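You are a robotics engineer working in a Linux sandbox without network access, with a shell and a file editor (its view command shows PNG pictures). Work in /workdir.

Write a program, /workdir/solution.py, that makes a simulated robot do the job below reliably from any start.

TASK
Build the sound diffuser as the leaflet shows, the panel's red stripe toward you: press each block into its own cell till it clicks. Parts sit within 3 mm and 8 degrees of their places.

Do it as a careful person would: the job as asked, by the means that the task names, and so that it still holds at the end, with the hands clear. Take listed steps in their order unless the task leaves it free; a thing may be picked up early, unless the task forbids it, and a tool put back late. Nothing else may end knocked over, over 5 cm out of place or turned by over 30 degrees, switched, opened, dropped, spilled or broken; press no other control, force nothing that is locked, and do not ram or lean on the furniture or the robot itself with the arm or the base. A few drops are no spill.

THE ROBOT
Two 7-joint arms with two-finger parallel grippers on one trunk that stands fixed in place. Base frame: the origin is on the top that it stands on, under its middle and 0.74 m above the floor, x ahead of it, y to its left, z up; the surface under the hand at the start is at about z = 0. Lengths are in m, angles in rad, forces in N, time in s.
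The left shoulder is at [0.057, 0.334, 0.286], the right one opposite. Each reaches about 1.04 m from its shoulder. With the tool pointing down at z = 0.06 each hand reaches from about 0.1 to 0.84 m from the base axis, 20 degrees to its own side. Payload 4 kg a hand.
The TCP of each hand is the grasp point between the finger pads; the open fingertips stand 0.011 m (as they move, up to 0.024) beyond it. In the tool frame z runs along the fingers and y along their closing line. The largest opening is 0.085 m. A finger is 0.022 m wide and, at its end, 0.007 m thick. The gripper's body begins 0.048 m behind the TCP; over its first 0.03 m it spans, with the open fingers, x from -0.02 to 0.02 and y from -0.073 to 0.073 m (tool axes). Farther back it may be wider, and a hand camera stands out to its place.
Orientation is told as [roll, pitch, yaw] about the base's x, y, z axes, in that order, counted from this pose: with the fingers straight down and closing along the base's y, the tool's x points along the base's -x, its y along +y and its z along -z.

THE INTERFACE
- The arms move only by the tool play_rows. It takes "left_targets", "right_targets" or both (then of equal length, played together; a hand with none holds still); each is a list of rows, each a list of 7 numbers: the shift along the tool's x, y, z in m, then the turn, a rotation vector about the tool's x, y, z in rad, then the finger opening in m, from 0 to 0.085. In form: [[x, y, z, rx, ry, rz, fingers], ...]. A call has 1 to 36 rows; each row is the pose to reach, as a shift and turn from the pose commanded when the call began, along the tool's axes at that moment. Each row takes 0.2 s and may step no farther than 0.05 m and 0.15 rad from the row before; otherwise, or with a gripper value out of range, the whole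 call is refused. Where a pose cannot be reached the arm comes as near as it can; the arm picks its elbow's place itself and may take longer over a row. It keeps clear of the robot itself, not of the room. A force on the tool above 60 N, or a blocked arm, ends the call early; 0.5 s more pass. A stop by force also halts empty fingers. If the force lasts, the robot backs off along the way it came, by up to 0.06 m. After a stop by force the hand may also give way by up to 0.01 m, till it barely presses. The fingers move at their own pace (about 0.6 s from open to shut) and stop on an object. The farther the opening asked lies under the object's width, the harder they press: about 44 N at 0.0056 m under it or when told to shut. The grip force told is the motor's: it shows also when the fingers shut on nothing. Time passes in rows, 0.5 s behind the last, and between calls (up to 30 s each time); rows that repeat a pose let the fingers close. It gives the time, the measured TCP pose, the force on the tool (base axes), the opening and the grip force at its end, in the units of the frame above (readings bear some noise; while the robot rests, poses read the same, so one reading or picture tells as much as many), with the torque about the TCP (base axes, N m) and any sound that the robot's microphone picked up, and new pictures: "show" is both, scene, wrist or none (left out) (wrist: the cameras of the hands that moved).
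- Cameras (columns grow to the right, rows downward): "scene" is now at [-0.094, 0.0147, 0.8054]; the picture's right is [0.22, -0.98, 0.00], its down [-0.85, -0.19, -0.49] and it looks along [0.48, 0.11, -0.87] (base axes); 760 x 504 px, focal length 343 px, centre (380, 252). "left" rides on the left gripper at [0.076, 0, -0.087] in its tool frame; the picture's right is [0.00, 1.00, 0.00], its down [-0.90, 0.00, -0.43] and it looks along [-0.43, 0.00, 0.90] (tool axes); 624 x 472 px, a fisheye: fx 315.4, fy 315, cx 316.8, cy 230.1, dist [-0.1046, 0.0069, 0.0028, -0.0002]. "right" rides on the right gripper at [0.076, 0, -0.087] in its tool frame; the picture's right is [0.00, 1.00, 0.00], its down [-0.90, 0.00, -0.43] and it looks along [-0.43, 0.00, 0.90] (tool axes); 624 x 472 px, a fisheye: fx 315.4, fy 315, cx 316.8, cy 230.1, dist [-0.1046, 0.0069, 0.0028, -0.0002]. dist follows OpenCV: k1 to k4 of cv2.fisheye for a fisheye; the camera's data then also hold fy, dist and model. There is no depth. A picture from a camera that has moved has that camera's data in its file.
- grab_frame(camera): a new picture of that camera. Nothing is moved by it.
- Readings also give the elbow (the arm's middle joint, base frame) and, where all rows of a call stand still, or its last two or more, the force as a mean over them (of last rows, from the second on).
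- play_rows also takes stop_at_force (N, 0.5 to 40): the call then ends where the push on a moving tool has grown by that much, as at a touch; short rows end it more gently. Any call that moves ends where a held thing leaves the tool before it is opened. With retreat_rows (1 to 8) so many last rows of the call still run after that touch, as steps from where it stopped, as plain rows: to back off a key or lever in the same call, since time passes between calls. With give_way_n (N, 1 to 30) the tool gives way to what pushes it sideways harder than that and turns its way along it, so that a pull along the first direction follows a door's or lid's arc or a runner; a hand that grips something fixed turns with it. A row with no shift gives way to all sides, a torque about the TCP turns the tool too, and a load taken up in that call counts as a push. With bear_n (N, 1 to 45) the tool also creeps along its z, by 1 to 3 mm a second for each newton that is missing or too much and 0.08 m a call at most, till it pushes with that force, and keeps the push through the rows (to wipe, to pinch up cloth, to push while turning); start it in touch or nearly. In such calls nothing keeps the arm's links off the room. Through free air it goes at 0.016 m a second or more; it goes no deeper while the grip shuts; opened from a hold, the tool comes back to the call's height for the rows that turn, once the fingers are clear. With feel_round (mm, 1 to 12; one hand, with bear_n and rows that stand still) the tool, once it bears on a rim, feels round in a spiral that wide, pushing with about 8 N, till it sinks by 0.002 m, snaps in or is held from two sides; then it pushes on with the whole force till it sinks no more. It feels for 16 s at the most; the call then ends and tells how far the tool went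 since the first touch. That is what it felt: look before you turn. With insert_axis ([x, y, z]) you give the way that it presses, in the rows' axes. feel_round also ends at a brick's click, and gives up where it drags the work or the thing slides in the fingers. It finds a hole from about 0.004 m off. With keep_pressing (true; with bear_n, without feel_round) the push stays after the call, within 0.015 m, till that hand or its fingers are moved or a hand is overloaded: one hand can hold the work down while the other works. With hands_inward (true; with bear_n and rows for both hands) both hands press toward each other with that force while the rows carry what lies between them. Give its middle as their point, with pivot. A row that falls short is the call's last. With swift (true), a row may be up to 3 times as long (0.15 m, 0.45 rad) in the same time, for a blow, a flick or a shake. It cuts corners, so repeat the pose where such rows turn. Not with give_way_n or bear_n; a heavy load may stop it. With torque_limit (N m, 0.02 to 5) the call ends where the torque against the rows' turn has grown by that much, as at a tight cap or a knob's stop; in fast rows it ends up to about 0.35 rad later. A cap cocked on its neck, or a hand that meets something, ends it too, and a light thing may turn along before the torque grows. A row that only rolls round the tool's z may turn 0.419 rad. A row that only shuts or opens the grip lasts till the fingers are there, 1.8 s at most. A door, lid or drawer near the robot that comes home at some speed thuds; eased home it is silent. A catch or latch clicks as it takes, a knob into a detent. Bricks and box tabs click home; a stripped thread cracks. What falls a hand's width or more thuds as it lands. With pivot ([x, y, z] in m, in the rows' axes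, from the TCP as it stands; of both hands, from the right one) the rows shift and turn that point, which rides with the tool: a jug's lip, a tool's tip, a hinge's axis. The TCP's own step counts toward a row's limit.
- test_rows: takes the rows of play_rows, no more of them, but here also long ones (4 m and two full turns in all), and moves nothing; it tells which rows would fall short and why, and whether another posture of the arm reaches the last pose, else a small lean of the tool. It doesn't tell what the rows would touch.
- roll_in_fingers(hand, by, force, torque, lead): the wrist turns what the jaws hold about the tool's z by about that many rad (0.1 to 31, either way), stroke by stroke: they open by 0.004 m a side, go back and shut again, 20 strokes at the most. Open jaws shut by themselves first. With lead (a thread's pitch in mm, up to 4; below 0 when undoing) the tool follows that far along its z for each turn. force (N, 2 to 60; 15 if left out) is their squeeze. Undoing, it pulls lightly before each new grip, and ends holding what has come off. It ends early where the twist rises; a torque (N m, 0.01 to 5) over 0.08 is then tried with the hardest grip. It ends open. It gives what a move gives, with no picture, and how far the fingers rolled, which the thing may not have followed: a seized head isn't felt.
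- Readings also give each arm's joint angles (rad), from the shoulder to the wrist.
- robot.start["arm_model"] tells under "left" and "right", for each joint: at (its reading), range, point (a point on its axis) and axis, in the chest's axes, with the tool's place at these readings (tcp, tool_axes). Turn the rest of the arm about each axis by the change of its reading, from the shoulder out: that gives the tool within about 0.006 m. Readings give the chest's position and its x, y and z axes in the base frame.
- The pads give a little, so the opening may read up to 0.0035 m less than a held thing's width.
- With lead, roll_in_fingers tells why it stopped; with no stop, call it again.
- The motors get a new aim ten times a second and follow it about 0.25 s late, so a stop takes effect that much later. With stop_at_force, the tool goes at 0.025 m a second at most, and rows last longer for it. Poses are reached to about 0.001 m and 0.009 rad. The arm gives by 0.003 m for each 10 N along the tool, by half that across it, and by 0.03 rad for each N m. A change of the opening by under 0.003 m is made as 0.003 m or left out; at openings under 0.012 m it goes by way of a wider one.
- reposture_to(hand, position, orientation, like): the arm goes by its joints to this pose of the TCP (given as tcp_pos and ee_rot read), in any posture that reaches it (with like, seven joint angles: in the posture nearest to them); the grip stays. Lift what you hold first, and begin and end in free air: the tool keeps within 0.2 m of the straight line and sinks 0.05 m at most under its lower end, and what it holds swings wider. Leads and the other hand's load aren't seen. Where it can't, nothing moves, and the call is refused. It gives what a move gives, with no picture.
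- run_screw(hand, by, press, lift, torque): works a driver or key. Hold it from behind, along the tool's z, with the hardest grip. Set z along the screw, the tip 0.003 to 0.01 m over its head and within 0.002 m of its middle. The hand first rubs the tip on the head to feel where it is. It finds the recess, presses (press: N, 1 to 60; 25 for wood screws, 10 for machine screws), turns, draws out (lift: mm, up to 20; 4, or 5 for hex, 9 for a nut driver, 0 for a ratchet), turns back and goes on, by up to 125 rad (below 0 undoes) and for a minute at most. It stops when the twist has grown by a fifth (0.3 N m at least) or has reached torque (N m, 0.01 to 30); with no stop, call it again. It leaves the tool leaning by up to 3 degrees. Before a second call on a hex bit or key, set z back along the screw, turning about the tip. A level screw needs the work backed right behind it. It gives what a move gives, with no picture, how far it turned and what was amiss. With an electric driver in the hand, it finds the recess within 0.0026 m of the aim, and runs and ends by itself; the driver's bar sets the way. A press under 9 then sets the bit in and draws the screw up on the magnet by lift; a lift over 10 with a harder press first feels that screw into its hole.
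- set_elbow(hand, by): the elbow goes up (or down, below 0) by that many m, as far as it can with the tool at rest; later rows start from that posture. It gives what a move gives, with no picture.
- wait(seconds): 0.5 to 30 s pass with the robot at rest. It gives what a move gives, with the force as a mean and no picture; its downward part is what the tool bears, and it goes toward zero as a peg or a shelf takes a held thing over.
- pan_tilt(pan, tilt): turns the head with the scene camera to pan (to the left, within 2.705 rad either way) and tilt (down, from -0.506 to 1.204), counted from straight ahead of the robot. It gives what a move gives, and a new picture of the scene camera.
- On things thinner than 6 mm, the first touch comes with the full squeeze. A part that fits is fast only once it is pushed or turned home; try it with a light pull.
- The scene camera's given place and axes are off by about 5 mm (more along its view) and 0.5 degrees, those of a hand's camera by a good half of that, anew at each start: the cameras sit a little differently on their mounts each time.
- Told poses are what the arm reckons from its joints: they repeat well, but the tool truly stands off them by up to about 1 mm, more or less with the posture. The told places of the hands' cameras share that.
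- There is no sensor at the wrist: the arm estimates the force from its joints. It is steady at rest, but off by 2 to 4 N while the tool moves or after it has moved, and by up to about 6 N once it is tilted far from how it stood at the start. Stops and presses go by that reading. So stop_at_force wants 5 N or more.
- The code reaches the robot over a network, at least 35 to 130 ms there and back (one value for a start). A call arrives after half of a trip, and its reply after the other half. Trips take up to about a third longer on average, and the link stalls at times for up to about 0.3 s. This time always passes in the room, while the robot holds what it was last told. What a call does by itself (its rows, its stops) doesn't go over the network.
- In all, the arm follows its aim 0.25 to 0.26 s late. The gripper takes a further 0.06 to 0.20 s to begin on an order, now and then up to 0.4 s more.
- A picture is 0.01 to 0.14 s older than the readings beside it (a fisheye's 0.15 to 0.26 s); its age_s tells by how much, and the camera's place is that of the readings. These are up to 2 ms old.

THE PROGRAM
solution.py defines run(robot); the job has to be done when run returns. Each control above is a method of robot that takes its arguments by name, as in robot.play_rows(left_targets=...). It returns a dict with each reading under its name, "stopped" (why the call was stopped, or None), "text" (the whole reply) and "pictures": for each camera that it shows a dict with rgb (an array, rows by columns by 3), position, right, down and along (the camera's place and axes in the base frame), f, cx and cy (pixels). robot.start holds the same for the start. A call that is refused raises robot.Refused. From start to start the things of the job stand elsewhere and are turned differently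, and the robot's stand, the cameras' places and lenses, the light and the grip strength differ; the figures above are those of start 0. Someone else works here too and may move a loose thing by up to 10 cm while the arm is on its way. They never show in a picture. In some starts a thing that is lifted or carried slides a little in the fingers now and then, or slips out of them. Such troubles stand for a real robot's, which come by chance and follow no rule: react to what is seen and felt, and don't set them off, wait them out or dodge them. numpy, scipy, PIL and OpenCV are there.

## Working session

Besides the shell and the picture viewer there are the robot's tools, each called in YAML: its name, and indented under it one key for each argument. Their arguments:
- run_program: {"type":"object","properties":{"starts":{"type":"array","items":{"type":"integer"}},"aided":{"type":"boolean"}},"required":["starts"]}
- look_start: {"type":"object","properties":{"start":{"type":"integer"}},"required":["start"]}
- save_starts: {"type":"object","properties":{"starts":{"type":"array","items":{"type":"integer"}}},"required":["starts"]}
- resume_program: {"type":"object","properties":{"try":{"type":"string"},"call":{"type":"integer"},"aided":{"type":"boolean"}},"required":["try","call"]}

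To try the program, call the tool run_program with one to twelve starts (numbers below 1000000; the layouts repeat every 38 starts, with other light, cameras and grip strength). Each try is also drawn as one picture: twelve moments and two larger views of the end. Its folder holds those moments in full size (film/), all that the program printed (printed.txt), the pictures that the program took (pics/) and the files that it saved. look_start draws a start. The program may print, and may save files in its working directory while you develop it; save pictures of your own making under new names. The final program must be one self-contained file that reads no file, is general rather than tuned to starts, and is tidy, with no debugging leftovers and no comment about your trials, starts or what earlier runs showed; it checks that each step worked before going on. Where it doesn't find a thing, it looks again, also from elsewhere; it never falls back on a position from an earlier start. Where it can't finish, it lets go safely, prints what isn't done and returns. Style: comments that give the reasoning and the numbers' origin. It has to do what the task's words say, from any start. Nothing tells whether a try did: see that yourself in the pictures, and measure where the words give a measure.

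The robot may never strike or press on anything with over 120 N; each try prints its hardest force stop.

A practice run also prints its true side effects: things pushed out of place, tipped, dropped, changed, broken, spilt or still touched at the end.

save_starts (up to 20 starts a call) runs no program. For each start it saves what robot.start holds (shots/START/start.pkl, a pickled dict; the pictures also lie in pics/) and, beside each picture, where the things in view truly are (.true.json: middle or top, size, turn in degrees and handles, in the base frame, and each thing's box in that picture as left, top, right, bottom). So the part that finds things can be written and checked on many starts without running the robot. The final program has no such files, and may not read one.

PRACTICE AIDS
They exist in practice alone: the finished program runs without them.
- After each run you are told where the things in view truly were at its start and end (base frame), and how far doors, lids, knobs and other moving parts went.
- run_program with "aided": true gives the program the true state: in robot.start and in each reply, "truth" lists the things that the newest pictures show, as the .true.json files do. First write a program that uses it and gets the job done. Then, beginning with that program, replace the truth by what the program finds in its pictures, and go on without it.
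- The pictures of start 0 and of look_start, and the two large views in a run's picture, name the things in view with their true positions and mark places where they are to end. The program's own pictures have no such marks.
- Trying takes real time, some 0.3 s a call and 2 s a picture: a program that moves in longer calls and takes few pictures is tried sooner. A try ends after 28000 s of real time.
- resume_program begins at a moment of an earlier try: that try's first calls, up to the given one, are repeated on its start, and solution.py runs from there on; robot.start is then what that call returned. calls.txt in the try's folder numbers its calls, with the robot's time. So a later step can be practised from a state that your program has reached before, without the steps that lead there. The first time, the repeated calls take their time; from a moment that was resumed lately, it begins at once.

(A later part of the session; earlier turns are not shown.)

```bash
cd /workdir/dev; cat parts/80_job.py
```

```text
# ---------------------------------------------------------------- the job
GUARD = 9.0      # N; a touch. The force reading is off by up to 4 N while the arm moves.
GRIP_BEARS = 19.0  # N; a block clicks home at about 16 N and slides in a weak grip from about 22 N
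PRESS = 32.0     # N; with the fingertips on its head
RELEASE = 0.052  # the opening that lets go of a block among its neighbours
CELL_DEPTH = PANEL_TOP - CELL_FLOOR
PARKING = np.array([0.32, 0.50, 0.32])  # the left hand's; high up and beside the bench
EASY = [-1.75, 0.55, -1.8, 1.8, 0.55, 1.45, 0.0]  # joints there: elbow up and out, all far from their ends


class Builder:
    def __init__(self, robot):
        self.robot, self.arms = robot, [Arm(robot, "left"), Arm(robot, "right")]
        self.bench, self.plan = None, {}
        self.parked, self.surveys = set(), 0
        self.vain = []  # tool poses at which a grasp has failed
        self.used = []  # tool poses at which a block was set down since the last one went in

    def other(self, arm):
        return self.arms[arm is self.arms[0]]

    # ------------------------------------------------------------ moving
    def obstacles(self, arm):
        parts = [self.bench.obstacles() if self.bench else STAND, *self.other(arm).boxes()]
        parts += [] if self.surveys else [UNSEEN]
        parts += [] if self.bench and self.bench.sheet else [UNSEEN_LEAFLET]
        return Boxes.join(parts)

    def move(self, arm, poses, **options):
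        """Play a path; a block in the fingers has to stay there. Tells whether the arm got through."""
        self.parked.discard(arm)
        stopped = arm.play(poses, **options)
        if arm.held and arm.width < arm.opening + SQUEEZE / 2:
            arm.held = None
            raise Failed("the block slipped out of the fingers")
        return arm.arrived and not stopped

    def travel(self, arm, poses, **options):
        if not self.move(arm, poses, **options):
            raise Failed(f"the {arm.name} arm was stopped on its way")

    def go(self, arm, choices):
        """Go to the first goal that has a route; choices are (goal, poses to follow later, label).
        Gives that label."""
        self.park(self.other(arm))
        arm.ease()
        obstacles = self.obstacles(arm)
        for goal, then, label in itertools.islice(choices, 40):
            path = route(arm, goal, then, obstacles)
            if path:
                self.travel(arm, path, opening=None if arm.held else OPEN, hold=1)
                return label
        raise Failed(f"no way for the {arm.name} arm")

    def park(self, arm):
        """Take the arm out to its own side, where it hides nothing and is not in the other's way.
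        Its elbow drifts as it works; there it has the room to take an easy posture again."""
        if arm in self.parked:
            return
        place, obstacles = PARKING * [1, arm.side, 1], self.obstacles(arm)
        goals = [Pose(place, tool(arm.side * yaw)) for yaw in (3.0, 2.3, 1.6, 3.9)]
        paths = (route(arm, goal, [], obstacles) for goal in sorted(goals, key=lambda g: angle(g.R, arm.pose.R)))
        path = next(filter(None, paths), None)
        self.travel(arm, path or line(arm.pose, Pose(np.r_[arm.pose.p[:2], place[2]], arm.pose.R)), opening=OPEN)
        if not path or arm.awkward(arm.q):
            arm.reposture(goals[0], EASY)
        arm.ease()
        self.parked.add(arm)

    # ------------------------------------------------------------ looking
    def picture(self, arm):
        held = [arm.held.box(0.006).at(arm.pose)] if arm.held else []
        view = View(self.robot.grab_frame(camera=arm.name)["pictures"][arm.name], arm,
                    Boxes.join([*self.other(arm).boxes(), arm.boxes()[0].pick([0])] + held))
        if arm.camera_error is not None:
            view.mount(arm.camera_error)
        return view

    def pictures(self, arm, poses):
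        """A view from each of the poses that the arm can get to."""
        views = []
        for pose in poses:
            try:
                self.go(arm, [(pose, [], None)])
                views.append(self.picture(arm))
            except Failed as error:
                print("View left out:", error)
        return views

    def find_panel(self):
        """The panel's rough pose, from the head camera."""
        for pan, tilt in ((0.0, 1.05), (0.3, 0.95), (-0.3, 1.15)):
            self.robot.pan_tilt(pan=pan, tilt=tilt)
            panel = find_panel(View(self.robot.grab_frame(camera="scene")["pictures"]["scene"]))
            if panel is not None:
                return panel
        raise Failed("the panel is not in sight")

    def calibrate(self, arm):
        """Find the hand camera's mounting error, and the panel's exact pose, from above the panel.
        Gives the views taken."""
        for height in (0.17, 0.20, 0.185):
            poses = [Pose(self.bench.panel.p + rot(UP * yaw) @ [ahead, 0, height], tool(yaw, 0.1))
                     for yaw, ahead in ((1.57 * arm.side, 0.03), (3.0 * arm.side, 0.07), (4.6 * arm.side, 0.03))]
            views = self.pictures(arm, poses)
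            if len(views) > 1:
                error, panel, miss = calibrate(views, self.bench.panel)
                if miss < 0.6:
                    arm.camera_error, self.bench.panel = error, panel
                    return views
        raise Failed("the panel's cells could not be measured")

    def survey(self):
        """Look over the whole bench; each further survey looks from other places, and closer."""
        shift = np.array([[0, 0, 0], [0.05, 0.06, -0.04], [-0.03, -0.07, -0.04]])[self.surveys % 3]
        views = []
        for arm, places in zip(self.arms, SURVEY):
            if arm.camera_error is None:
                views += self.calibrate(arm)
            views += self.pictures(arm, [Pose(p + shift * [1, arm.side, 1], tool(yaw, pitch)) for *p, yaw, pitch in places])
        self.read_leaflet(views)
        self.bench.update(views)
        self.surveys += 1

    def read_leaflet(self, views):
        sheet = find_leaflet(views, self.bench.panel)
        plan = sheet and next(filter(None, (read_plan(view, sheet) for view in views)), None)
        if plan:
            self.bench.sheet, self.plan = sheet, plan

    def check_load(self, arm):
        """Look at how the block sits in the fingers, since it may have slid, and at what lies
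        below. Gives the view."""
        view = self.picture(arm)
        arm.held.pose = fit_held(view, arm.pose, arm.held) or arm.held.pose
        arm.held.heading += heading_seen(view, Block(arm.held.colour, arm.pose @ arm.held.pose), Boxes.spans([]))
        view.arms = Boxes.join([view.arms, arm.held.box(0.006).at(arm.pose)])
        self.bench.update([view])
        return view

    # ------------------------------------------------------------ taking a block
    def choose_grasp(self, blocks, arms):
        """The best grasp that an arm can get to, as (arm, grasp), or None."""
        for arm in arms:
            arm.ease()
        for skews in ([(0.0, 0.0)], SKEWS):
            options = []
            for grasp in (g for block in blocks for g in grasps(block, self.bench.obstacles(block), skews)):
                pose = grasp.pose
                for arm in arms:
                    cost = (grasp.cost + tried(self.vain, pose) + strain(arm, pose) + 25 * max(0, 1.6 - grasp.block.sure)
                            + effort(arm, backed(pose)) + 0.8 * (arm in self.parked))
                    if cost < np.inf:
                        options.append((cost, arm, grasp))
            for _, arm, grasp in sorted(options, key=lambda option: option[0])[:40]:
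                other = self.other(arm)  # it will be parked by then
                obstacles = Boxes.join([self.bench.obstacles(), *other.boxes(None if other in self.parked else EASY)])
                if route(arm, backed(grasp.pose), [grasp.pose, grasp.pose.shifted(UP * LIFT)], obstacles):
                    return arm, grasp
        return None

    def fetch(self, colour):
        """Pick up a block that is in the way on the panel, else one of that colour or, if all
        are hemmed in, a neighbour. Gives the arm."""
        loose = self.bench.loose
        wanted = [b for b in loose if self.bench.over_panel(b.pose.p)] or [b for b in loose if b.colour == colour]
        near = [b for b in loose if b not in wanted and any(np.linalg.norm(b.pose.p - w.pose.p) < 0.13 for w in wanted)]
        choice = self.choose_grasp(wanted, self.arms) or self.choose_grasp(near, self.arms)
        # Look from just above it, since it may have been moved, and choose again.
        for _ in range(3):
            if choice is None:
                break
            arm, grasp = choice
            self.vain.append(grasp.pose)
            self.go(arm, [(backed(grasp.pose), [grasp.pose, grasp.pose.shifted(UP * LIFT)], None)])
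            view = self.picture(arm)
            self.bench.update([view])
            if grasp.block not in loose:
                raise Failed(f"the {grasp.block.colour} block is no longer there")
            grasp.block.heading += heading_seen(view, grasp.block, self.bench.block_boxes(grasp.block))
            self.vain.pop()
            choice = self.choose_grasp([grasp.block], [arm])
            if choice and np.linalg.norm(backed(choice[1].pose).p - arm.pose.p) < 0.04 \
                    and angle(choice[1].pose.R, arm.pose.R) < 0.45:
                self.take(*choice)
                return arm
        raise Failed(f"no {colour} block is in sight and in reach")

    def take(self, arm, grasp):
        block = grasp.block
        self.vain.append(grasp.pose)
        self.travel(arm, line(arm.pose, backed(grasp.pose)), opening=grasp.opening)
        self.move(arm, line(arm.pose, grasp.pose, 0.02), stop_at_force=GUARD)
        if np.linalg.norm(arm.pose.p - grasp.pose.p) > 0.004:
            raise Failed("the fingers touched something on their way down")
        pose = arm.pose.inv() @ block.pose
        arm.play([], opening=grasp.width - SQUEEZE, hold=2)
        # The pads centre the block and turn it square to them, unless friction locks it askew
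        # first. Each rad of that adds a pad's width to the opening.
        face = pose.R[:, np.abs(pose.R[1]).argmax()]
        skew, locked = swing(face * np.sign(face[1]), np.eye(3)[1]), (arm.width - grasp.width) / 0.022
        if not -0.14 < locked < min(0.35, 0.14 + np.linalg.norm(skew)):
            raise Failed(f"the fingers did not shut on the {block.colour} block's faces")
        self.vain.pop()
        self.bench.loose.remove(block)
        square = rot(unit(skew) * max(0, np.linalg.norm(skew) - max(0, locked - 0.03)))
        pads = UP * pad_reach(grasp.width)
        arm.held = Block(block.colour, Pose((square @ (pose.p - pads) + pads) * [1, 0, 1], square @ pose.R), block.heading)
        self.travel(arm, line(arm.pose, arm.pose.shifted(UP * LIFT), 0.02), hold=1)
        if grasp.handlings:
            self.check_load(arm)

    # ------------------------------------------------------------ placing it
    def let_go(self, arm, opening, away):
        arm.held = None
        arm.play([], opening=opening, hold=2)
        self.travel(arm, line(arm.pose, arm.pose.shifted(away), 0.025))

    def set_down(self, arm):
        """Set the held block down in the open."""
        for _ in range(4):
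            poses = set_down_poses(arm, self.bench, self.obstacles(arm), self.used)
            pose = self.go(arm, ((p.shifted(UP * LIFT), [p, backed(p)], p) for p in poses))
            target, upside_down = pose @ arm.held.pose, arm.held.foot_toward(-UP)
            self.check_load(arm)
            pose = target @ arm.held.pose.inv()
            if (hand_room([pose], OPEN, arm.width, self.obstacles(arm))[0] > 0 and angle(pose.R, arm.pose.R) < 0.3
                    and arm.held.foot_toward(-UP) == upside_down
                    and arm.held.box(0.01).at(pose).gaps(self.bench.block_boxes())[0] > 0):
                self.travel(arm, line(arm.pose, pose.shifted(UP * 0.012), 0.025))
                self.move(arm, line(arm.pose, pose.shifted(-UP * 0.008), 0.0025), stop_at_force=GUARD - 2)
                self.bench.loose.append(Block(arm.held.colour, target, arm.held.heading))
                self.used.append(pose)
                return self.let_go(arm, OPEN, -arm.pose.R[:, 2] * HOVER)
        raise Failed("no place to set the block down")

    def insert(self, arm, cells):
        """Press the held block into one of the cells till it clicks."""
        block, bench = arm.held, self.bench
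        # The block's foot passes 15 mm over the tallest seated block.
        rise = UP * (max([CELL_DEPTH] + [LENGTH[c] for c in bench.seated.values()]) + 0.015)

        def fits(pose):
            return (held_by_head(block) and hand_room([pose], RELEASE, SIDE, self.obstacles(arm))[0] > 0
                    and block.box().at(pose).gaps(Boxes.join(b.box() for b in bench.loose))[0] > 0)

        for _ in range(3):
            ways = [(seat_pose(bench.panel, cell, block, quarter), (cell, quarter)) for cell in cells for quarter in range(4)]
            cell, quarter = self.go(arm, ((pose.shifted(rise), [pose], way) for pose, way
                                          in sorted(ways, key=lambda w: effort(arm, w[0])) if fits(pose)))
            # Block and panel are measured in the same picture, so the camera's errors largely cancel.
            view = self.check_load(arm)
            panel = fit_panel(view, bench.panel, Boxes.join([view.arms, bench.block_boxes()]))
            seat = seat_pose(panel, cell, block, quarter)
            if not held_by_head(block):
                return self.set_down(arm)
            if fits(seat) and self.lower_into(arm, seat, rise):
                placed = Block(block.colour, panel @ cell_pose(cell, block.colour))
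                top = Pose(placed.pose.p + UP * block.half[2] - seat.R[:, 2] * tip_reach(0.0), seat.R)
                try:
                    self.let_go(arm, RELEASE, UP * (top.p[2] + CELL_DEPTH + 0.008 - arm.pose.p[2]))
                    if not arm.clicked:
                        self.press_on_top(arm, top, placed)
                finally:
                    bench.loose.append(placed)
                    self.note_click(arm)
                return self.travel(arm, line(arm.pose, top.shifted(UP * 0.04)))
            self.travel(arm, line(arm.pose, Pose(np.r_[arm.pose.p[:2], seat.p[2]] + rise, arm.pose.R), 0.02))
        raise Failed("the block did not go into its cell")

    def note_click(self, arm):
        """After a click, count the block that stands in a cell as seated."""
        for block in list(self.bench.loose) if arm.clicked else []:
            if cell := self.bench.cell_under(block):
                self.bench.loose.remove(block)
                self.bench.seated[cell] = block.colour
        arm.clicked = False

    def lower_into(self, arm, seat, rise):
        """Lower the held block into its cell and press it as hard as the grip bears. Tells whether
        it went in."""
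        self.travel(arm, line(arm.pose, seat.shifted(rise)), hold=1)
        self.move(arm, line(arm.pose, seat.shifted(-UP * 0.003), 0.02), stop_at_force=GUARD)
        if 0.005 < arm.pose.p[2] - seat.p[2] < CELL_DEPTH + 0.005 and not arm.clicked:  # it stands on a wall
            self.move(arm, [], hold=5, bear_n=GUARD + 3, feel_round=4, insert_axis=(-UP @ arm.pose.R).tolist())
        if arm.pose.p[2] - seat.p[2] < CELL_DEPTH - 0.004 and not arm.clicked:
            # The arm gives by 0.7 mm for each N.
            self.move(arm, line(arm.pose, arm.pose.shifted(-UP * 0.022), 0.002), stop_at_force=GRIP_BEARS)
        return arm.clicked or arm.pose.p[2] - seat.p[2] < 0.005

    def press_on_top(self, arm, top, block):
        """Press a block that stands in its cell with the shut fingertips till it clicks. top: the tool's
        pose with the fingertips on the seated block."""
        arm.play([], opening=0.0, hold=2)
        self.move(arm, line(arm.pose, top.shifted(UP * 0.005), 0.01), stop_at_force=GUARD)
        self.move(arm, line(arm.pose, top.shifted(-UP * 0.028), 0.002), stop_at_force=PRESS)
        if not arm.clicked:
            if abs(arm.pose.p[2] - top.p[2]) < 0.004:  # down on the cell's floor, yet no click
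                block.heading = -6.0
            raise Failed("the block did not click" + (", so it is upside down" if block.heading else ""))

    # ------------------------------------------------------------ the whole job
    def free(self, arm):
        """Get the hand clear and empty after a step that failed."""
        if arm.held:
            self.move(arm, line(arm.pose, arm.pose.shifted(UP * max(0.0, 0.15 + LENGTH[arm.held.colour] - arm.pose.p[2])), 0.02))
            self.check_load(arm)
            self.set_down(arm)
        elif arm.pose.p[2] < 0.15:
            arm.play([], opening=min(OPEN, arm.width + 0.015), hold=2)
            arm.play(line(arm.pose, backed(arm.pose), 0.02))

    def recover(self, failures):
        """Free the hand and look again: nearby, and everywhere if a block is missing or steps keep failing."""
        for arm in self.arms:
            if arm not in self.parked:
                self.free(arm)
                self.bench.update([self.picture(arm)])
                self.note_click(arm)  # one that slips just over its cell may click in by itself
                if failures > 1:
                    self.park(arm)
        if len(self.bench.blocks()) < sum(COUNT.values()) or failures % 3 == 0:
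            self.survey()

    def empty_cells(self, colour):
        return [cell for cell, c in self.plan.items() if c == colour and cell not in self.bench.seated]

    def fill(self, colour):
        """One step of the leaflet: all blocks of a colour. A block takes up to three handlings; many
        more mean that it cannot be done."""
        failures, upset, rounds = 0, False, 0
        while cells := self.empty_cells(colour):
            rounds += 1
            if rounds > 24:
                raise Failed(f"a {colour} block cannot be placed")
            try:
                if upset:
                    self.recover(failures)
                    upset = False
                for arm in self.arms:
                    if arm.awkward(arm.q):
                        self.park(arm)
                arm = self.fetch(colour)
                if arm.held.colour == colour and held_by_head(arm.held):
                    self.insert(arm, cells)
                else:
                    self.set_down(arm)
                if self.empty_cells(colour) != cells:
                    failures, rounds, self.used = 0, 0, []
            except (Failed, self.robot.Refused) as error:
                print("Trying again:", error)
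                failures, upset = failures + 1, True

    def build(self):
        for arm in self.arms[::-1]:
            self.park(arm)
        self.bench = Bench(self.find_panel())
        while self.surveys < 3 and not (self.plan and len(self.bench.loose) >= sum(COUNT.values())):
            self.survey()
        if not self.plan:
            raise Failed("the leaflet could not be read")
        for colour in LENGTH:
            self.fill(colour)

    def finish(self):
        """Leave the hands empty and clear, and tell what is not done."""
        for arm in self.arms:
            try:
                self.free(arm)
                self.park(arm)
            except (Failed, self.robot.Refused) as error:
                print(f"The {arm.name} arm is not clear:", error)
        missing = {colour: n - list(self.bench.seated.values() if self.bench else []).count(colour) for colour, n in COUNT.items()}
        if any(missing.values()):
            print("Not done. Blocks still to press in:", {colour: n for colour, n in missing.items() if n})
        else:
            print("Done: every block is pressed home in its cell.")


def run(robot):
    builder = Builder(robot)
    try:
        builder.build()
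    except (Failed, robot.Refused) as error:
        print("Stopped:", error)
    builder.finish()
```

```bash
cd /workdir/dev; cat parts/30_view.py parts/40_blocks.py
```

```text
# ---------------------------------------------------------------- pictures
def ramp(x, zero, one):
    """Evidence from -1 to 1 that is 0 at x = zero and 1 at x = one."""
    return np.clip((x - zero) / (one - zero), -1, 1)


def lookup(image, uv):
    """The image's values at pixel places of any shape; 0 outside it."""
    flat = uv.reshape(-1, 2).astype(np.float32)
    padded = np.vstack([flat, np.zeros((-len(flat) % 256, 2), np.float32)]).reshape(-1, 256, 2)
    out = cv2.remap(image, padded, None, cv2.INTER_LINEAR)
    return out.reshape((-1,) + image.shape[2:])[:len(flat)].reshape(uv.shape[:-1] + image.shape[2:])


def fill_hull(mask, uv, value):
    hull = cv2.convexHull(np.clip(uv.reshape(-1, 2), -2000, 2000).astype(np.float32))
    cv2.fillConvexPoly(mask, np.round(hull * 4).astype(np.int32), value, shift=2)


def grid(xs, ys, z):
    x, y = np.meshgrid(xs, ys)
    return np.stack([x, y, np.full_like(x, z)], -1)


class View:
    """A picture with its camera. Colours are logarithms, so shade only shifts them."""

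    def __init__(self, picture, arm=None, arms=Boxes.spans([])):
        """arm: the one that carries the camera. arms: boxes round the rest of both arms."""
        self.arms = arms
        self.lens = {k: v for k, v in picture.items() if k != "rgb"}
        axes = np.stack([picture[k] for k in ("right", "down", "along")], 1)
        self.told = Pose(np.array(picture["position"], float), Rotation.from_matrix(axes).as_matrix())
        self.log = np.log(cv2.GaussianBlur(picture["rgb"].astype(np.float32), (0, 0), 0.6) + 4)
        self.mount(np.zeros(6))
        # free: 1 where the room shows, 0.5 on the pads, 0 on the rest of the hand and off the lens.
        self.free = np.ones(self.log.shape[:2], np.float32)
        if arm is not None:
            lens, (rows, cols) = self.lens, self.free.shape
            pixels = grid(np.arange(1.0, cols, 3), np.arange(1.0, rows, 3), 0.0)[..., :2]
            bent = (pixels - [lens["cx"], lens["cy"]]) / [lens["f"], lens["fy"]]
            rays = cv2.fisheye.undistortPoints(bent, np.eye(3), np.array(lens["dist"], float)).reshape(-1, 2)
            rays = self.told.apply(np.c_[rays, np.ones(len(rays))])
            hand = hand_boxes(arm.width).at(arm.pose)
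            pads, rest = (hand.pick(part).hide(self.told.p, rays).reshape(bent.shape[:2]) for part in (PADS, PALM))
            rest |= np.linalg.norm(bent, axis=-1) > 0.95  # the fisheye's black rim
            self.free = cv2.erode(cv2.resize(np.float32((1 - 0.5 * pads) * ~rest), (cols, rows)), np.ones((5, 5)))
        # Bench, board and panel are all equally rosy, so their median takes out the colour cast.
        log, free = self.at(grid(np.arange(0.1, 0.9, 0.01), np.arange(-0.17, 0.3, 0.01), 0.0))
        rosy = self.rosy(log[free > 0.9], 0.0)
        self.cast = float(np.median(rosy)) if len(rosy) > 20 else -0.05

    def mount(self, error):
        """Allow for the camera's mounting error: a shift and a turn in its own axes."""
        self.pose = self.told @ Pose(error[:3], rot(error[3:]))

    def project(self, points):
        d = (points - self.pose.p) @ self.pose.R
        lens = self.lens
        if lens.get("model") == "fisheye":
            r = np.hypot(d[..., 0], d[..., 1]) + 1e-12
            theta = np.minimum(np.arctan2(r, d[..., 2]), 1.7)
            scale = theta * np.polyval(np.r_[np.array(lens["dist"])[::-1], 1.0], theta ** 2) / r
        else:
            scale = 1 / np.maximum(d[..., 2], 1e-3)
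        return d[..., :2] * scale[..., None] * [lens["f"], lens.get("fy", lens["f"])] + [lens["cx"], lens["cy"]]

    def at(self, points):
        """The colours seen toward these points, and how free the sight is."""
        uv = self.project(points)
        return lookup(self.log, uv), lookup(self.free, uv)

    def shows(self, box):
        """What part of the box is in the picture and not behind the hand."""
        return float(np.mean(lookup(self.free, self.project(box.corners() * 0.9 + box.c * 0.1)) > 0.9))

    def rosy(self, log, cast=None):
        """Red and blue against green, weighted so that neither sun nor sky light changes it:
        0 on bench, board and panel, 0.04 on white, 0.22 on brown, -0.35 on yellow blocks."""
        return log[..., 0] - 1.74 * log[..., 1] + 0.74 * log[..., 2] - (self.cast if cast is None else cast)

    def looks(self, colour, log, pixel=None, free=None):
        """Evidence (-1 to 1) that these colours belong to a block of that colour. The limits lie
        midway between the measured colours. White is hardly rosier than the bench, so in an
        image (with pixel m per pixel) it also counts where it is brighter than all round it."""
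        red, blue, rosy = log[..., 0] - log[..., 1], log[..., 2] - log[..., 1], self.rosy(log)
        if colour == "teal":
            return ramp(red, -0.17, -0.27)
        if colour == "yellow":
            return np.minimum(ramp(rosy, -0.11, -0.17), ramp(blue, -0.30, -0.40))
        if colour == "brown":
            return np.minimum.reduce([ramp(rosy, 0.11, 0.16), ramp(red, 0.15, 0.23), ramp(red, 0.85, 0.75)])
        plain = np.minimum.reduce([ramp(np.abs(rosy - 0.03), 0.12, 0.08), ramp(red, -0.17, -0.10), ramp(red, 0.28, 0.22)])
        pale = np.minimum(plain, ramp(blue, -0.23, -0.17))
        if pixel is None:
            return pale
        # In this mix of green and blue, bench and board are equally bright and white is 0.18 brighter.
        light = cv2.GaussianBlur(log[..., 1] + 2 * log[..., 2], (0, 0), 0.001 / pixel) / 3
        known = cv2.erode(np.uint8((free > 0.9) & (plain > 0)), np.ones((5, 5))) > 0
        window = np.ones((int(0.065 / pixel) | 1,) * 2, np.uint8)  # wider than a white block looks
        lowest = cv2.erode(np.where(known, light, 9), window)
        bright = light - cv2.dilate(np.where(lowest < 9, lowest, 0), window)
        rosy = cv2.GaussianBlur(rosy, (0, 0), 0.0015 / pixel)
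        return np.minimum(pale, ramp(bright + 2 * np.clip(rosy, 0, 0.045), 0.125, 0.185))


# ---------------------------------------------------------------- the panel
# The panel's own axes: origin on the bench under its middle, y toward the red stripe, z up.
STRIPE_Y = PANEL_HALF[1] - RIM / 2 + 0.001


def flat_pose(x, y, yaw):
    return Pose(np.array([x, y, 0.0]), rot(UP * yaw))


def flat_numbers(pose):
    return np.array([pose.p[0], pose.p[1], np.arctan2(pose.R[1, 0], pose.R[0, 0])])


def cell_pose(cell, colour):
    """A seated block's pose in the panel's axes. Rows and columns count as on the leaflet:
    with the stripe toward the reader, from the far left cell."""
    row, col = cell
    return Pose(np.array([((COLS - 1) / 2 - col) * PITCH, (row - (ROWS - 1) / 2) * PITCH,
                          CELL_FLOOR + LENGTH[colour] / 2]), np.eye(3))


def find_panel(view, near=None):
    """The panel's rough pose, by matching its dark wood and red stripe against a view from
    above: all over the bench and any way round, or finely near a given pose. None if unseen."""
    if near is None:
        pixel, middle, half, yaws = 0.004, np.array([0.45, 0.0]), 0.42, np.arange(0, 2 * np.pi, 0.05)
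    else:
        pixel, middle, half, yaws = 0.001, near.p[:2], 0.17, flat_numbers(near)[2] + np.arange(-0.08, 0.081, 0.01)
    steps = np.arange(-half, half, pixel)
    log, free = view.at(grid(middle[0] + steps, middle[1] + steps, PANEL_TOP))
    red, rosy, seen = log[..., 0] - log[..., 1], view.rosy(log), free > 0.9
    wood = np.minimum(ramp(red, 0.23, 0.29), ramp(np.abs(rosy), 0.12, 0.08))
    light = log[..., 1] - cv2.GaussianBlur(log[..., 1], (0, 0), 0.003 / pixel)
    image = np.dstack([wood, np.clip(ramp(rosy, 0.15, 0.4), 0, 1), ramp(light, 0.0, 0.1)]) * seen[..., None]
    steps_in = np.arange(-0.148, 0.148, pixel)
    best = (0.0, None)
    for yaw in yaws:
        xy = (grid(steps_in, steps_in, 0.0) @ rot(UP * yaw))[..., :2]
        out = (np.abs(xy) - PANEL_HALF).max(-1)
        stripe = (np.abs(xy - [0, STRIPE_Y]) < STRIPE_HALF).all(-1)
        off_wall = np.abs((xy / PITCH + np.array([COLS, ROWS]) / 2 + 0.5) % 1 - 0.5).min(-1) * PITCH
        mean = lambda mask: mask / max(mask.sum(), 1)
        template = np.dstack([mean(out < 0) - mean((out > 0) & (out < 0.02)), mean(stripe),
                              mean((out < -RIM - 0.003) & (off_wall < WALL / 2)) * (near is not None)])
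        _, score, _, at = cv2.minMaxLoc(cv2.matchTemplate(image.astype(np.float32), template.astype(np.float32),
                                                          cv2.TM_CCORR))
        if score > best[0]:
            best = (score, flat_pose(*(middle + steps[list(at)] - steps_in[0]), yaw))
    return best[1] if best[0] > 1.0 else None


def panel_marks():
    """Lines on the panel's top that can be measured: each cell's sides and the stripe's. For
    each its middle, the way across it, its half length and its kind."""
    marks = []
    for axis, (n, m) in enumerate(((COLS, ROWS), (ROWS, COLS))):
        across, along = np.eye(3)[axis], np.eye(3)[1 - axis]
        for i, j in itertools.product(range(n + 1), range(m)):
            side = (i == n) - (i == 0)
            middle = across * ((i - n / 2) * PITCH - side * WALL / 2) + along * (j - (m - 1) / 2) * PITCH
            marks.append((middle, across * (side or 1), 0.011, "rim" if side else "wall"))
        for side in (-1, 1):
            marks.append((np.array([0, STRIPE_Y, 0]) + across * side * STRIPE_HALF[axis], -side * across,
                          0.6 * STRIPE_HALF[1 - axis], "stripe"))
    middle, across, length, kind = (np.array(f) for f in zip(*marks))
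    return middle + UP * PANEL_TOP, across, length, kind


def measure_marks(view, panel, cover=None):
    """Where the marks show in this view: their middles and ways across in the panel's axes,
    and the unit rays (camera's axes) along which they were seen. cover: boxes that may hide them."""
    middle, across, length, kind = panel_marks()
    step, offsets = 0.0002, np.arange(-30, 31)  # 6 mm to either side
    along = np.cross(UP, across)[:, None] * length[:, None, None] * np.linspace(-1, 1, 9)[:, None]
    points = panel.apply((middle[:, None] + along)[:, None] + (across[:, None] * offsets[:, None] * step)[:, :, None])
    log, free = view.at(points)
    seen = free.min((1, 2)) > 0.9
    if cover is not None and len(cover.c):
        ends = points[:, 10:-10:20, ::4]
        seen &= ~cover.hide(view.pose.p, ends.reshape(-1, 3)).reshape(len(ends), -1).any(1)
    light, rosy = log[..., 1].mean(2), view.rosy(log).mean(2)
    ahead = lambda profile, n: profile[:, 12 + n:len(offsets) - 12 + n]
    # A wall's top is a bright line; the rim is brighter than the cell, the stripe rosier than the rim.
    response = np.where((kind == "wall")[:, None],
                        np.sqrt(np.clip(ahead(light, 0) - ahead(light, -9), 0, None)
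                                * np.clip(ahead(light, 0) - ahead(light, 9), 0, None)),
                        np.where((kind == "rim")[:, None], ahead(light, 3) - ahead(light, -3),
                                 ahead(rosy, 3) - ahead(rosy, -3)))
    peak = response.argmax(1)
    seen &= (response.max(1) > 0.05) & (peak > 0) & (peak < response.shape[1] - 1)
    found = panel.apply(middle + across * (offsets[12 + peak] * step)[:, None])
    return middle[seen], across[seen], unit(found[seen] - view.pose.p) @ view.pose.R


def mark_errors(camera, panel, marks):
    """By how many mm the measured marks miss the panel's lines, across them."""
    middle, across, rays = marks
    eye = panel.inv() @ camera
    rays = rays @ eye.R.T
    hit = eye.p + rays * ((PANEL_TOP - eye.p[2]) / rays[:, 2])[:, None]
    return ((hit - middle) * across).sum(1) * 1000


def fit_panel(view, panel, cover=None, spread=(0.002, 0.002, 0.01)):
    """The panel's pose as this view shows it, starting from one that is good to the spread."""
    start = flat_numbers(panel)
    for _ in range(2):
        marks = measure_marks(view, panel, cover)
        if len(marks[0]) < 4:
            break
        fit = least_squares(lambda x: np.r_[mark_errors(view.pose, flat_pose(*(start + x * spread)), marks), 0.3 * x],
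                            np.zeros(3), loss="cauchy", f_scale=0.4)
        panel = flat_pose(*(start + fit.x * spread))
    return panel


def calibrate(views, panel):
    """A hand camera's mounting error and the panel's pose, from views of the panel with the
    wrist turned differently: the error turns with the wrist and the panel does not. Gives both
    and the median miss in mm."""
    spread = np.array([0.003] * 3 + [0.006] * 3 + [0.01, 0.01, 0.05])  # the told errors; a rough panel
    start = np.r_[np.zeros(6), flat_numbers(panel)]
    seen_at = [find_panel(view, panel) or panel for view in views]
    x = np.zeros(9)
    for _ in range(3):
        marks = [measure_marks(view, fit_panel(view, pose)) for view, pose in zip(views, seen_at)]

        def errors(x):
            e = start + x * spread
            error, pose = Pose(e[:3], rot(e[3:6])), flat_pose(*e[6:])
            return np.concatenate([mark_errors(v.told @ error, pose, m) for v, m in zip(views, marks)] + [0.4 * x])

        x = least_squares(errors, least_squares(errors, x).x, loss="cauchy", f_scale=0.5).x
        e = start + x * spread
        seen_at = [flat_pose(*e[6:])] * len(views)
        for view in views:
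            view.mount(e[:6])
    misses = np.abs(errors(x)[:-9])
    return e[:6], seen_at[0], float(np.median(misses)) if len(misses) > 20 * len(views) else np.inf


# ---------------------------------------------------------------- seeing blocks
# A box's edges as pairs of corners and its faces' normals. AROUND[face, edge] is +-1 for the
# four edges of a face, signed so that they run the same way round it.
EDGES = np.array([(a, b) for a in range(8) for b in range(a) if np.abs(CORNERS[a] - CORNERS[b]).sum() == 2])
NORMALS = np.vstack([np.eye(3), -np.eye(3)])
AROUND = (np.sign(NORMALS @ np.cross(CORNERS[EDGES[:, 1]], CORNERS[EDGES[:, 0]]).T)
          * (NORMALS @ CORNERS[EDGES].mean(1).T == 1))
LYING = rot([0.0, np.pi / 2, 0.0])


def edge_points(corners, n):
    """n points along each edge, for corners of shape (..., 8, dimensions)."""
    k = ((np.arange(n, dtype=np.float32) + 0.5) / n)[:, None]
    return corners[..., EDGES[:, 0], None, :] * (1 - k) + corners[..., EDGES[:, 1], None, :] * k


def search(score, start, spread, rounds=12, size=120):
    """The numbers with the highest score and that score, by the cross-entropy method: sample,
    keep the best eighth, and sample again in their shape."""
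    random = np.random.default_rng(0)
    best = mean = np.array(start, float)
    shape = np.diag(np.square(spread))
    for _ in range(rounds):
        x = mean + random.standard_normal((size, len(mean))) @ np.linalg.cholesky(shape).T
        x[0], x[1] = best, mean
        scores = score(x)
        elite = x[np.argsort(-scores)[:size // 8]]
        steps = elite - (mean + elite.mean(0)) / 2
        best, mean, shape = elite[0], elite.mean(0), 0.25 * shape + 0.75 * steps.T @ steps / len(elite)
    return best, float(scores.max())


class Patch:
    """The surroundings of a block in one view, straightened to a pinhole picture, for scoring
    poses. cover: boxes that hide the block or explain its colour otherwise."""

    def __init__(self, view, colour, centre, cover, held=False):
        distance, self.f = np.linalg.norm(centre - view.pose.p), view.lens["f"]
        self.eye = Pose(view.pose.p, rot(swing(view.pose.R[:, 2], unit(centre - view.pose.p))) @ view.pose.R)
        self.colour, self.half, self.pixel = colour, half_size(colour), distance / self.f
        self.n = int((0.045 + LENGTH[colour] / 2) / self.pixel)
        steps = np.arange(-self.n, self.n + 1) * self.pixel
        log, free = view.at(self.eye.apply(grid(steps, steps, distance)))
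        self.free = np.float32(free > (0.4 if held else 0.9))
        self.free[:, [0, -1]] = 0  # so the sums along its rows stay as they are beyond its ends
        for corners in cover.corners():
            if ((corners - self.eye.p) @ self.eye.R[:, 2]).min() > 0.01:
                fill_hull(self.free, self.project(corners), 0.0)
        self.evidence = view.looks(colour, log, self.pixel, self.free) * self.free
        # A white block's sides are often as dull as the bench, so they only count in favour.
        sides = np.maximum(self.evidence, -0.1) if colour == "white" else self.evidence
        # Seen aslant against the light, a block's upper face can lose all its colour in the glare.
        self.worst = -0.1 if colour != "white" and -self.eye.R[2, 2] < 0.85 else -2.0
        sums = np.cumsum(np.dstack([self.evidence, sides]), axis=1)
        # Edges as doubled-angle vectors, scaled so that every clear one peaks near 1.
        light = np.exp(log)
        gx, gy = (cv2.Sobel(light, -1, *order, scale=1 / 8) for order in ((1, 0), (0, 1)))
        peak = cv2.dilate((gx ** 2 + gy ** 2).sum(2), np.ones((5, 5)))
        grain = (0.02 * cv2.blur(light, (7, 7))) ** 2  # wood grain changes by up to 2 % a pixel
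        scale = cv2.erode(self.free, np.ones((3, 3))) / (peak + grain.sum(2))
        self.maps = np.dstack([sums - sums[:, self.n, None], (gx ** 2 - gy ** 2).sum(2) * scale,
                               (2 * gx * gy).sum(2) * scale]).astype(np.float32)

    def project(self, points):
        d = (points - self.eye.p) @ self.eye.R
        return np.float32(d[..., :2] / np.maximum(d[..., 2:], 0.01) * self.f + self.n)

    def terms(self, p, R):
        """For a stack of poses: each face's area in the picture (below 0 if it faces away) and the
        colour evidence on it (summed along its edges, by Green's theorem); each edge's length
        and how well the picture has an edge along it."""
        uv = self.project(p[:, None] + (CORNERS * self.half) @ R.transpose(0, 2, 1))
        du, dv = np.moveaxis(uv[:, EDGES[:, 1]] - uv[:, EDGES[:, 0]], -1, 0)
        points = edge_points(uv, 10)
        points[..., 0] = np.clip(points[..., 0], 0, 2 * self.n)
        top, side, cosine, sine = np.moveaxis(lookup(self.maps, points).mean(2), -1, 0)
        area = (uv[:, EDGES, 0].mean(2) * dv) @ AROUND.T
        top = np.maximum((top * dv) @ AROUND.T, self.worst * np.abs(area))
        inside = np.where(R[:, 2] @ NORMALS.T > 0.7, top, (side * dv) @ AROUND.T)
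        length = np.hypot(du, dv) + 1e-6
        return area, inside, length, (cosine * (dv ** 2 - du ** 2) - sine * 2 * du * dv) / length ** 2

    def score(self, p, R):
        """About 1 for the colour on the visible faces plus about 1 for their edges."""
        area, inside, length, edge = self.terms(p, R)
        # An edge shows if one of its faces does; faces under 3 pixels wide merge with their neighbour.
        shows = np.clip((area[:, :, None] * np.abs(AROUND)).max(1) / length / 3, 0, 1)
        size = np.sqrt(SIDE * max(SIDE, LENGTH[self.colour])) / self.pixel
        trust = 0.5 if self.colour == "white" else 1.0  # sunlit bench can look white too
        return trust * (inside * (area > 0)).sum(1) / size ** 2 + (shows * length * edge).sum(1) / (4 * size)

    def support(self, block):
        """How much of the block is in sight (0 to 1), and how surely it is there (about 1 or more
        if so): its colour has to stand out against a 6 mm band round it, and edges have to run all
        round it or its upper face. Of a white block's colour only that face counts."""
        corners, white = block.box().corners()[0], self.colour == "white"
        area, inside, _, edge = (f[0] for f in self.terms(block.pose.p[None], block.pose.R[None]))
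        upper = np.arange(6) == (NORMALS @ block.pose.R[2]).argmax()
        faces, shape, band = upper if white else area > 0, np.zeros_like(self.free), np.zeros_like(self.free)
        fill_hull(shape, self.project(corners[np.argsort(corners[:, 2])[4 * white:]]), 1.0)
        fill_hull(band, self.project(block.box(0.006).corners()), 1.0)
        fill_hull(band, self.project(block.box(0.001).corners()), 0.0)
        seen = (shape * self.free).sum() / (shape.sum() + 1)
        sure = (inside[faces].sum() / (area[faces].sum() * seen + 1)
                - (band * self.evidence).sum() / ((band * self.free).sum() + 1))
        edge[lookup(self.free, edge_points(self.project(corners), 5)).mean(1) < 0.7] = 0.3  # hidden: unknown
        closed = max(np.sort(edge[r])[:r.sum() // 2].mean() for r in (f @ AROUND != 0 for f in (upper, area > 0)))
        self.dbg = (sure, closed)
        return seen, min(sure / 0.6, closed / 0.22) if white else sure + min(0.0, closed - 0.45)


def levelled(pose):
    """The pose turned so that its most upright axis is vertical."""
    axis = pose.R[:, np.abs(pose.R[2]).argmax()]
    return Pose(pose.p, rot(swing(axis * np.sign(axis[2]), UP)) @ pose.R)


def fit_resting(patches, ground, guess, reach):
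    """The pose of a block that rests on the ground boxes, near a guess that is good to reach (m).
    Each pose tried is lowered till it touches, and height counts against it, so a block is taken
    as leaning or lying on another only where it must or clearly does."""
    half, pixel, corner = patches[0].half, 0.001, guess.p[:2] - 0.13
    heights = np.zeros((260, 260), np.float32)
    for corners in sorted(ground.corners(), key=lambda c: c[:, 2].max()):
        fill_hull(heights, (corners[:, :2] - corner) / pixel, float(np.sort(corners[:, 2])[4]))
    height = lambda xy: lookup(heights, (xy - corner) / pixel)
    outline = np.float32(np.vstack([*edge_points(CORNERS, 9), CORNERS]) * half)

    def poses(x, start):
        """The resting poses for rows of shift and turn, and the highest ground under each."""
        R, xy = rot(x[:, 2:]) @ start.R, start.p[:2] + x[:, :2]
        points = outline @ np.float32(R).transpose(0, 2, 1)
        under = height(points[..., :2] + xy[:, None])
        return np.c_[xy, (under - points[..., 2]).max(1)], R, under.max(1)

    def score(x, start):
        p, R, under = poses(x, start)
        raised = p[:, 2] - half[np.abs(start.R[2]).argmax()]
        unstable = np.maximum(raised - under, 0)  # higher than it would be lying level
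        return (np.mean([patch.score(p, R) for patch in patches], 0)
                - 10 * (raised + unstable) - np.minimum(100 * unstable, 0.1))

    def settle(starts, shift, tilt, turn, rounds):
        """Each start's best pose nearby, with its score; the best first."""
        found = []
        for start in starts:
            x, value = search(lambda x: score(x, start), np.zeros(5), [shift, shift, tilt, tilt, turn], rounds)
            found.append((Pose(*(f[0] for f in poses(x[None], start)[:2])), value))
        return sorted(found, key=lambda f: -f[1])

    postures = ((np.eye(3), (0.0, 0.8)), (LYING, (0.0, 1.05, 2.1)))
    rough = settle([Pose(guess.p, rot(UP * yaw) @ R) for R, yaws in postures for yaw in yaws], reach, 0.05, 0.4, 8)
    standing, lying = (next((pose for pose, _ in rough if (abs(pose.R[2, 2]) > 0.7) == up), guess) for up in (True, False))
    level, level_score = settle([levelled(pose) for pose in (standing, lying, guess)], 0.002, 1e-5, 0.06, 8)[0]
    # Across the board's edge a block leans downhill, by 0.1 to 0.4 rad.
    steps = np.linspace(-0.04, 0.04, 21)
    around = grid(steps, steps, 0.0).reshape(-1, 3)
    downhill = unit(-np.minimum(height(level.p[:2] + around[:, :2]), BOARD_TOP) @ around * 1e3).round(1)
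    tipped = [Pose(pose.p, rot(0.25 * np.cross(UP, downhill)) @ levelled(pose).R) for pose in (standing, lying)]
    leaning, leaning_score = settle([rough[0][0], guess] + tipped, 0.003, 0.1, 0.08, 12)[0]
    return settle([leaning], 0.001, 0.03, 0.02, 8)[0][0] if leaning_score > level_score + 0.04 else level


def fit_held(view, hand, block):
    """A held block's pose in the tool's axes, or None if it does not show. Between the pads it
    can only have slid and pivoted about their closing line."""
    patch = Patch(view, block.colour, (hand @ block.pose).p, Boxes.spans([]), held=True)

    # The far end's chamfer faces away from the camera, so the block looks that much shorter.
    patch.half = block.half - UP * CHAMFER / 2
    nearer = -np.sign(block.pose.R[2, 2]) * CHAMFER / 2

    def poses(x):
        turn = rot(np.outer(x[:, 3], [0, 1, 0]))
        return turn @ block.pose.p + x[:, :3], turn @ block.pose.R

    def score(x):
        p, R = poses(x)
        return patch.score(hand.apply(p + R[..., 2] * nearer), hand.R @ R) - np.linalg.norm(x / [0.15, 0.03, 0.15, 3.0], axis=1)

    x, _ = max((search(score, np.zeros(4), np.array([0.002, 0.0003, 0.002, 0.03]) * wide, 14) for wide in (1, 2.5, 5)),
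               key=lambda found: found[1])
    pose = Pose(*(f[0] for f in poses(x[None])))
    return pose if patch.support(Block(block.colour, hand @ pose))[1] > 0.7 else None


def misfit(profile, u, band, pixel):
    """The least squared misfit of a brightness profile (at the places u) to a band of that width
    between two evenly shaded faces, wherever it lies and however sharp the camera is."""
    best = np.inf
    for middle, blur in itertools.product(np.arange(-0.002, 0.002, pixel / 4), (0.75, 0.9, 1.1, 1.35, 1.6)):
        before, after = (ndtr((u - middle + s * band / 2) / (blur * pixel)) for s in (1, -1))
        terms = np.c_[np.ones(len(u)), before, after, (1 - before) * u / 0.005, after * u / 0.005]
        best = min(best, np.mean((terms @ np.linalg.lstsq(terms, profile, rcond=None)[0] - profile) ** 2))
    return best


def heading_seen(view, block, cover):
    """Evidence that the block's z axis points to its head. Where an end and a side both show, the
    foot's chamfer lies between them as a band of its own shade; the head's bevel is half as wide."""
    evidence = 0.0
    for end, side in itertools.product((-1, 1), NORMALS[[0, 1, 3, 4]]):
        end_face, side_face = block.pose.R[:, 2] * end, block.pose.R @ side
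        middle = block.pose.p + end_face * block.half[2] + side_face * SIDE / 2
        sight, pixel = unit(view.pose.p - middle), np.linalg.norm(view.pose.p - middle) / view.lens["f"]
        if min(end_face @ sight, side_face @ sight) < 0.25 or pixel > 0.0007:
            continue
        along = np.cross(side_face, end_face)
        across, u = unit(np.cross(sight, along)), np.arange(-70, 71) * 0.0001
        strip = lambda shear: middle + np.linspace(-0.012, 0.012, 25)[:, None, None] * (along + shear * across) + u[:, None] * across
        if view.at(strip(0))[1].min() < 0.4 or cover.hide(view.pose.p, strip(0)[::4, ::35].reshape(-1, 3)).any():
            continue
        # Averaging along the edge takes out the grain; the sharpest average runs truly along it.
        profile = max((np.exp(view.at(strip(shear))[0]).sum(2).mean(0) for shear in np.arange(-0.06, 0.061, 0.015)),
                      key=lambda p: np.square(np.diff(p)).sum())
        steepest = 38 + np.abs(np.diff(profile))[38:-38].argmax()
        profile, u = profile[steepest - 38:steepest + 39] / profile.mean(), u[32:-32]
        head, foot = (misfit(profile, u, size * abs((side_face - end_face) @ across), pixel) + 0.003 ** 2
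                      for size in (BEVEL, CHAMFER))
        odds = np.log(foot / head)
        evidence += end * np.clip(odds - np.clip(odds, -0.3, 0.3), -2, 2)  # shading alone gives up to 0.3
    return evidence
```

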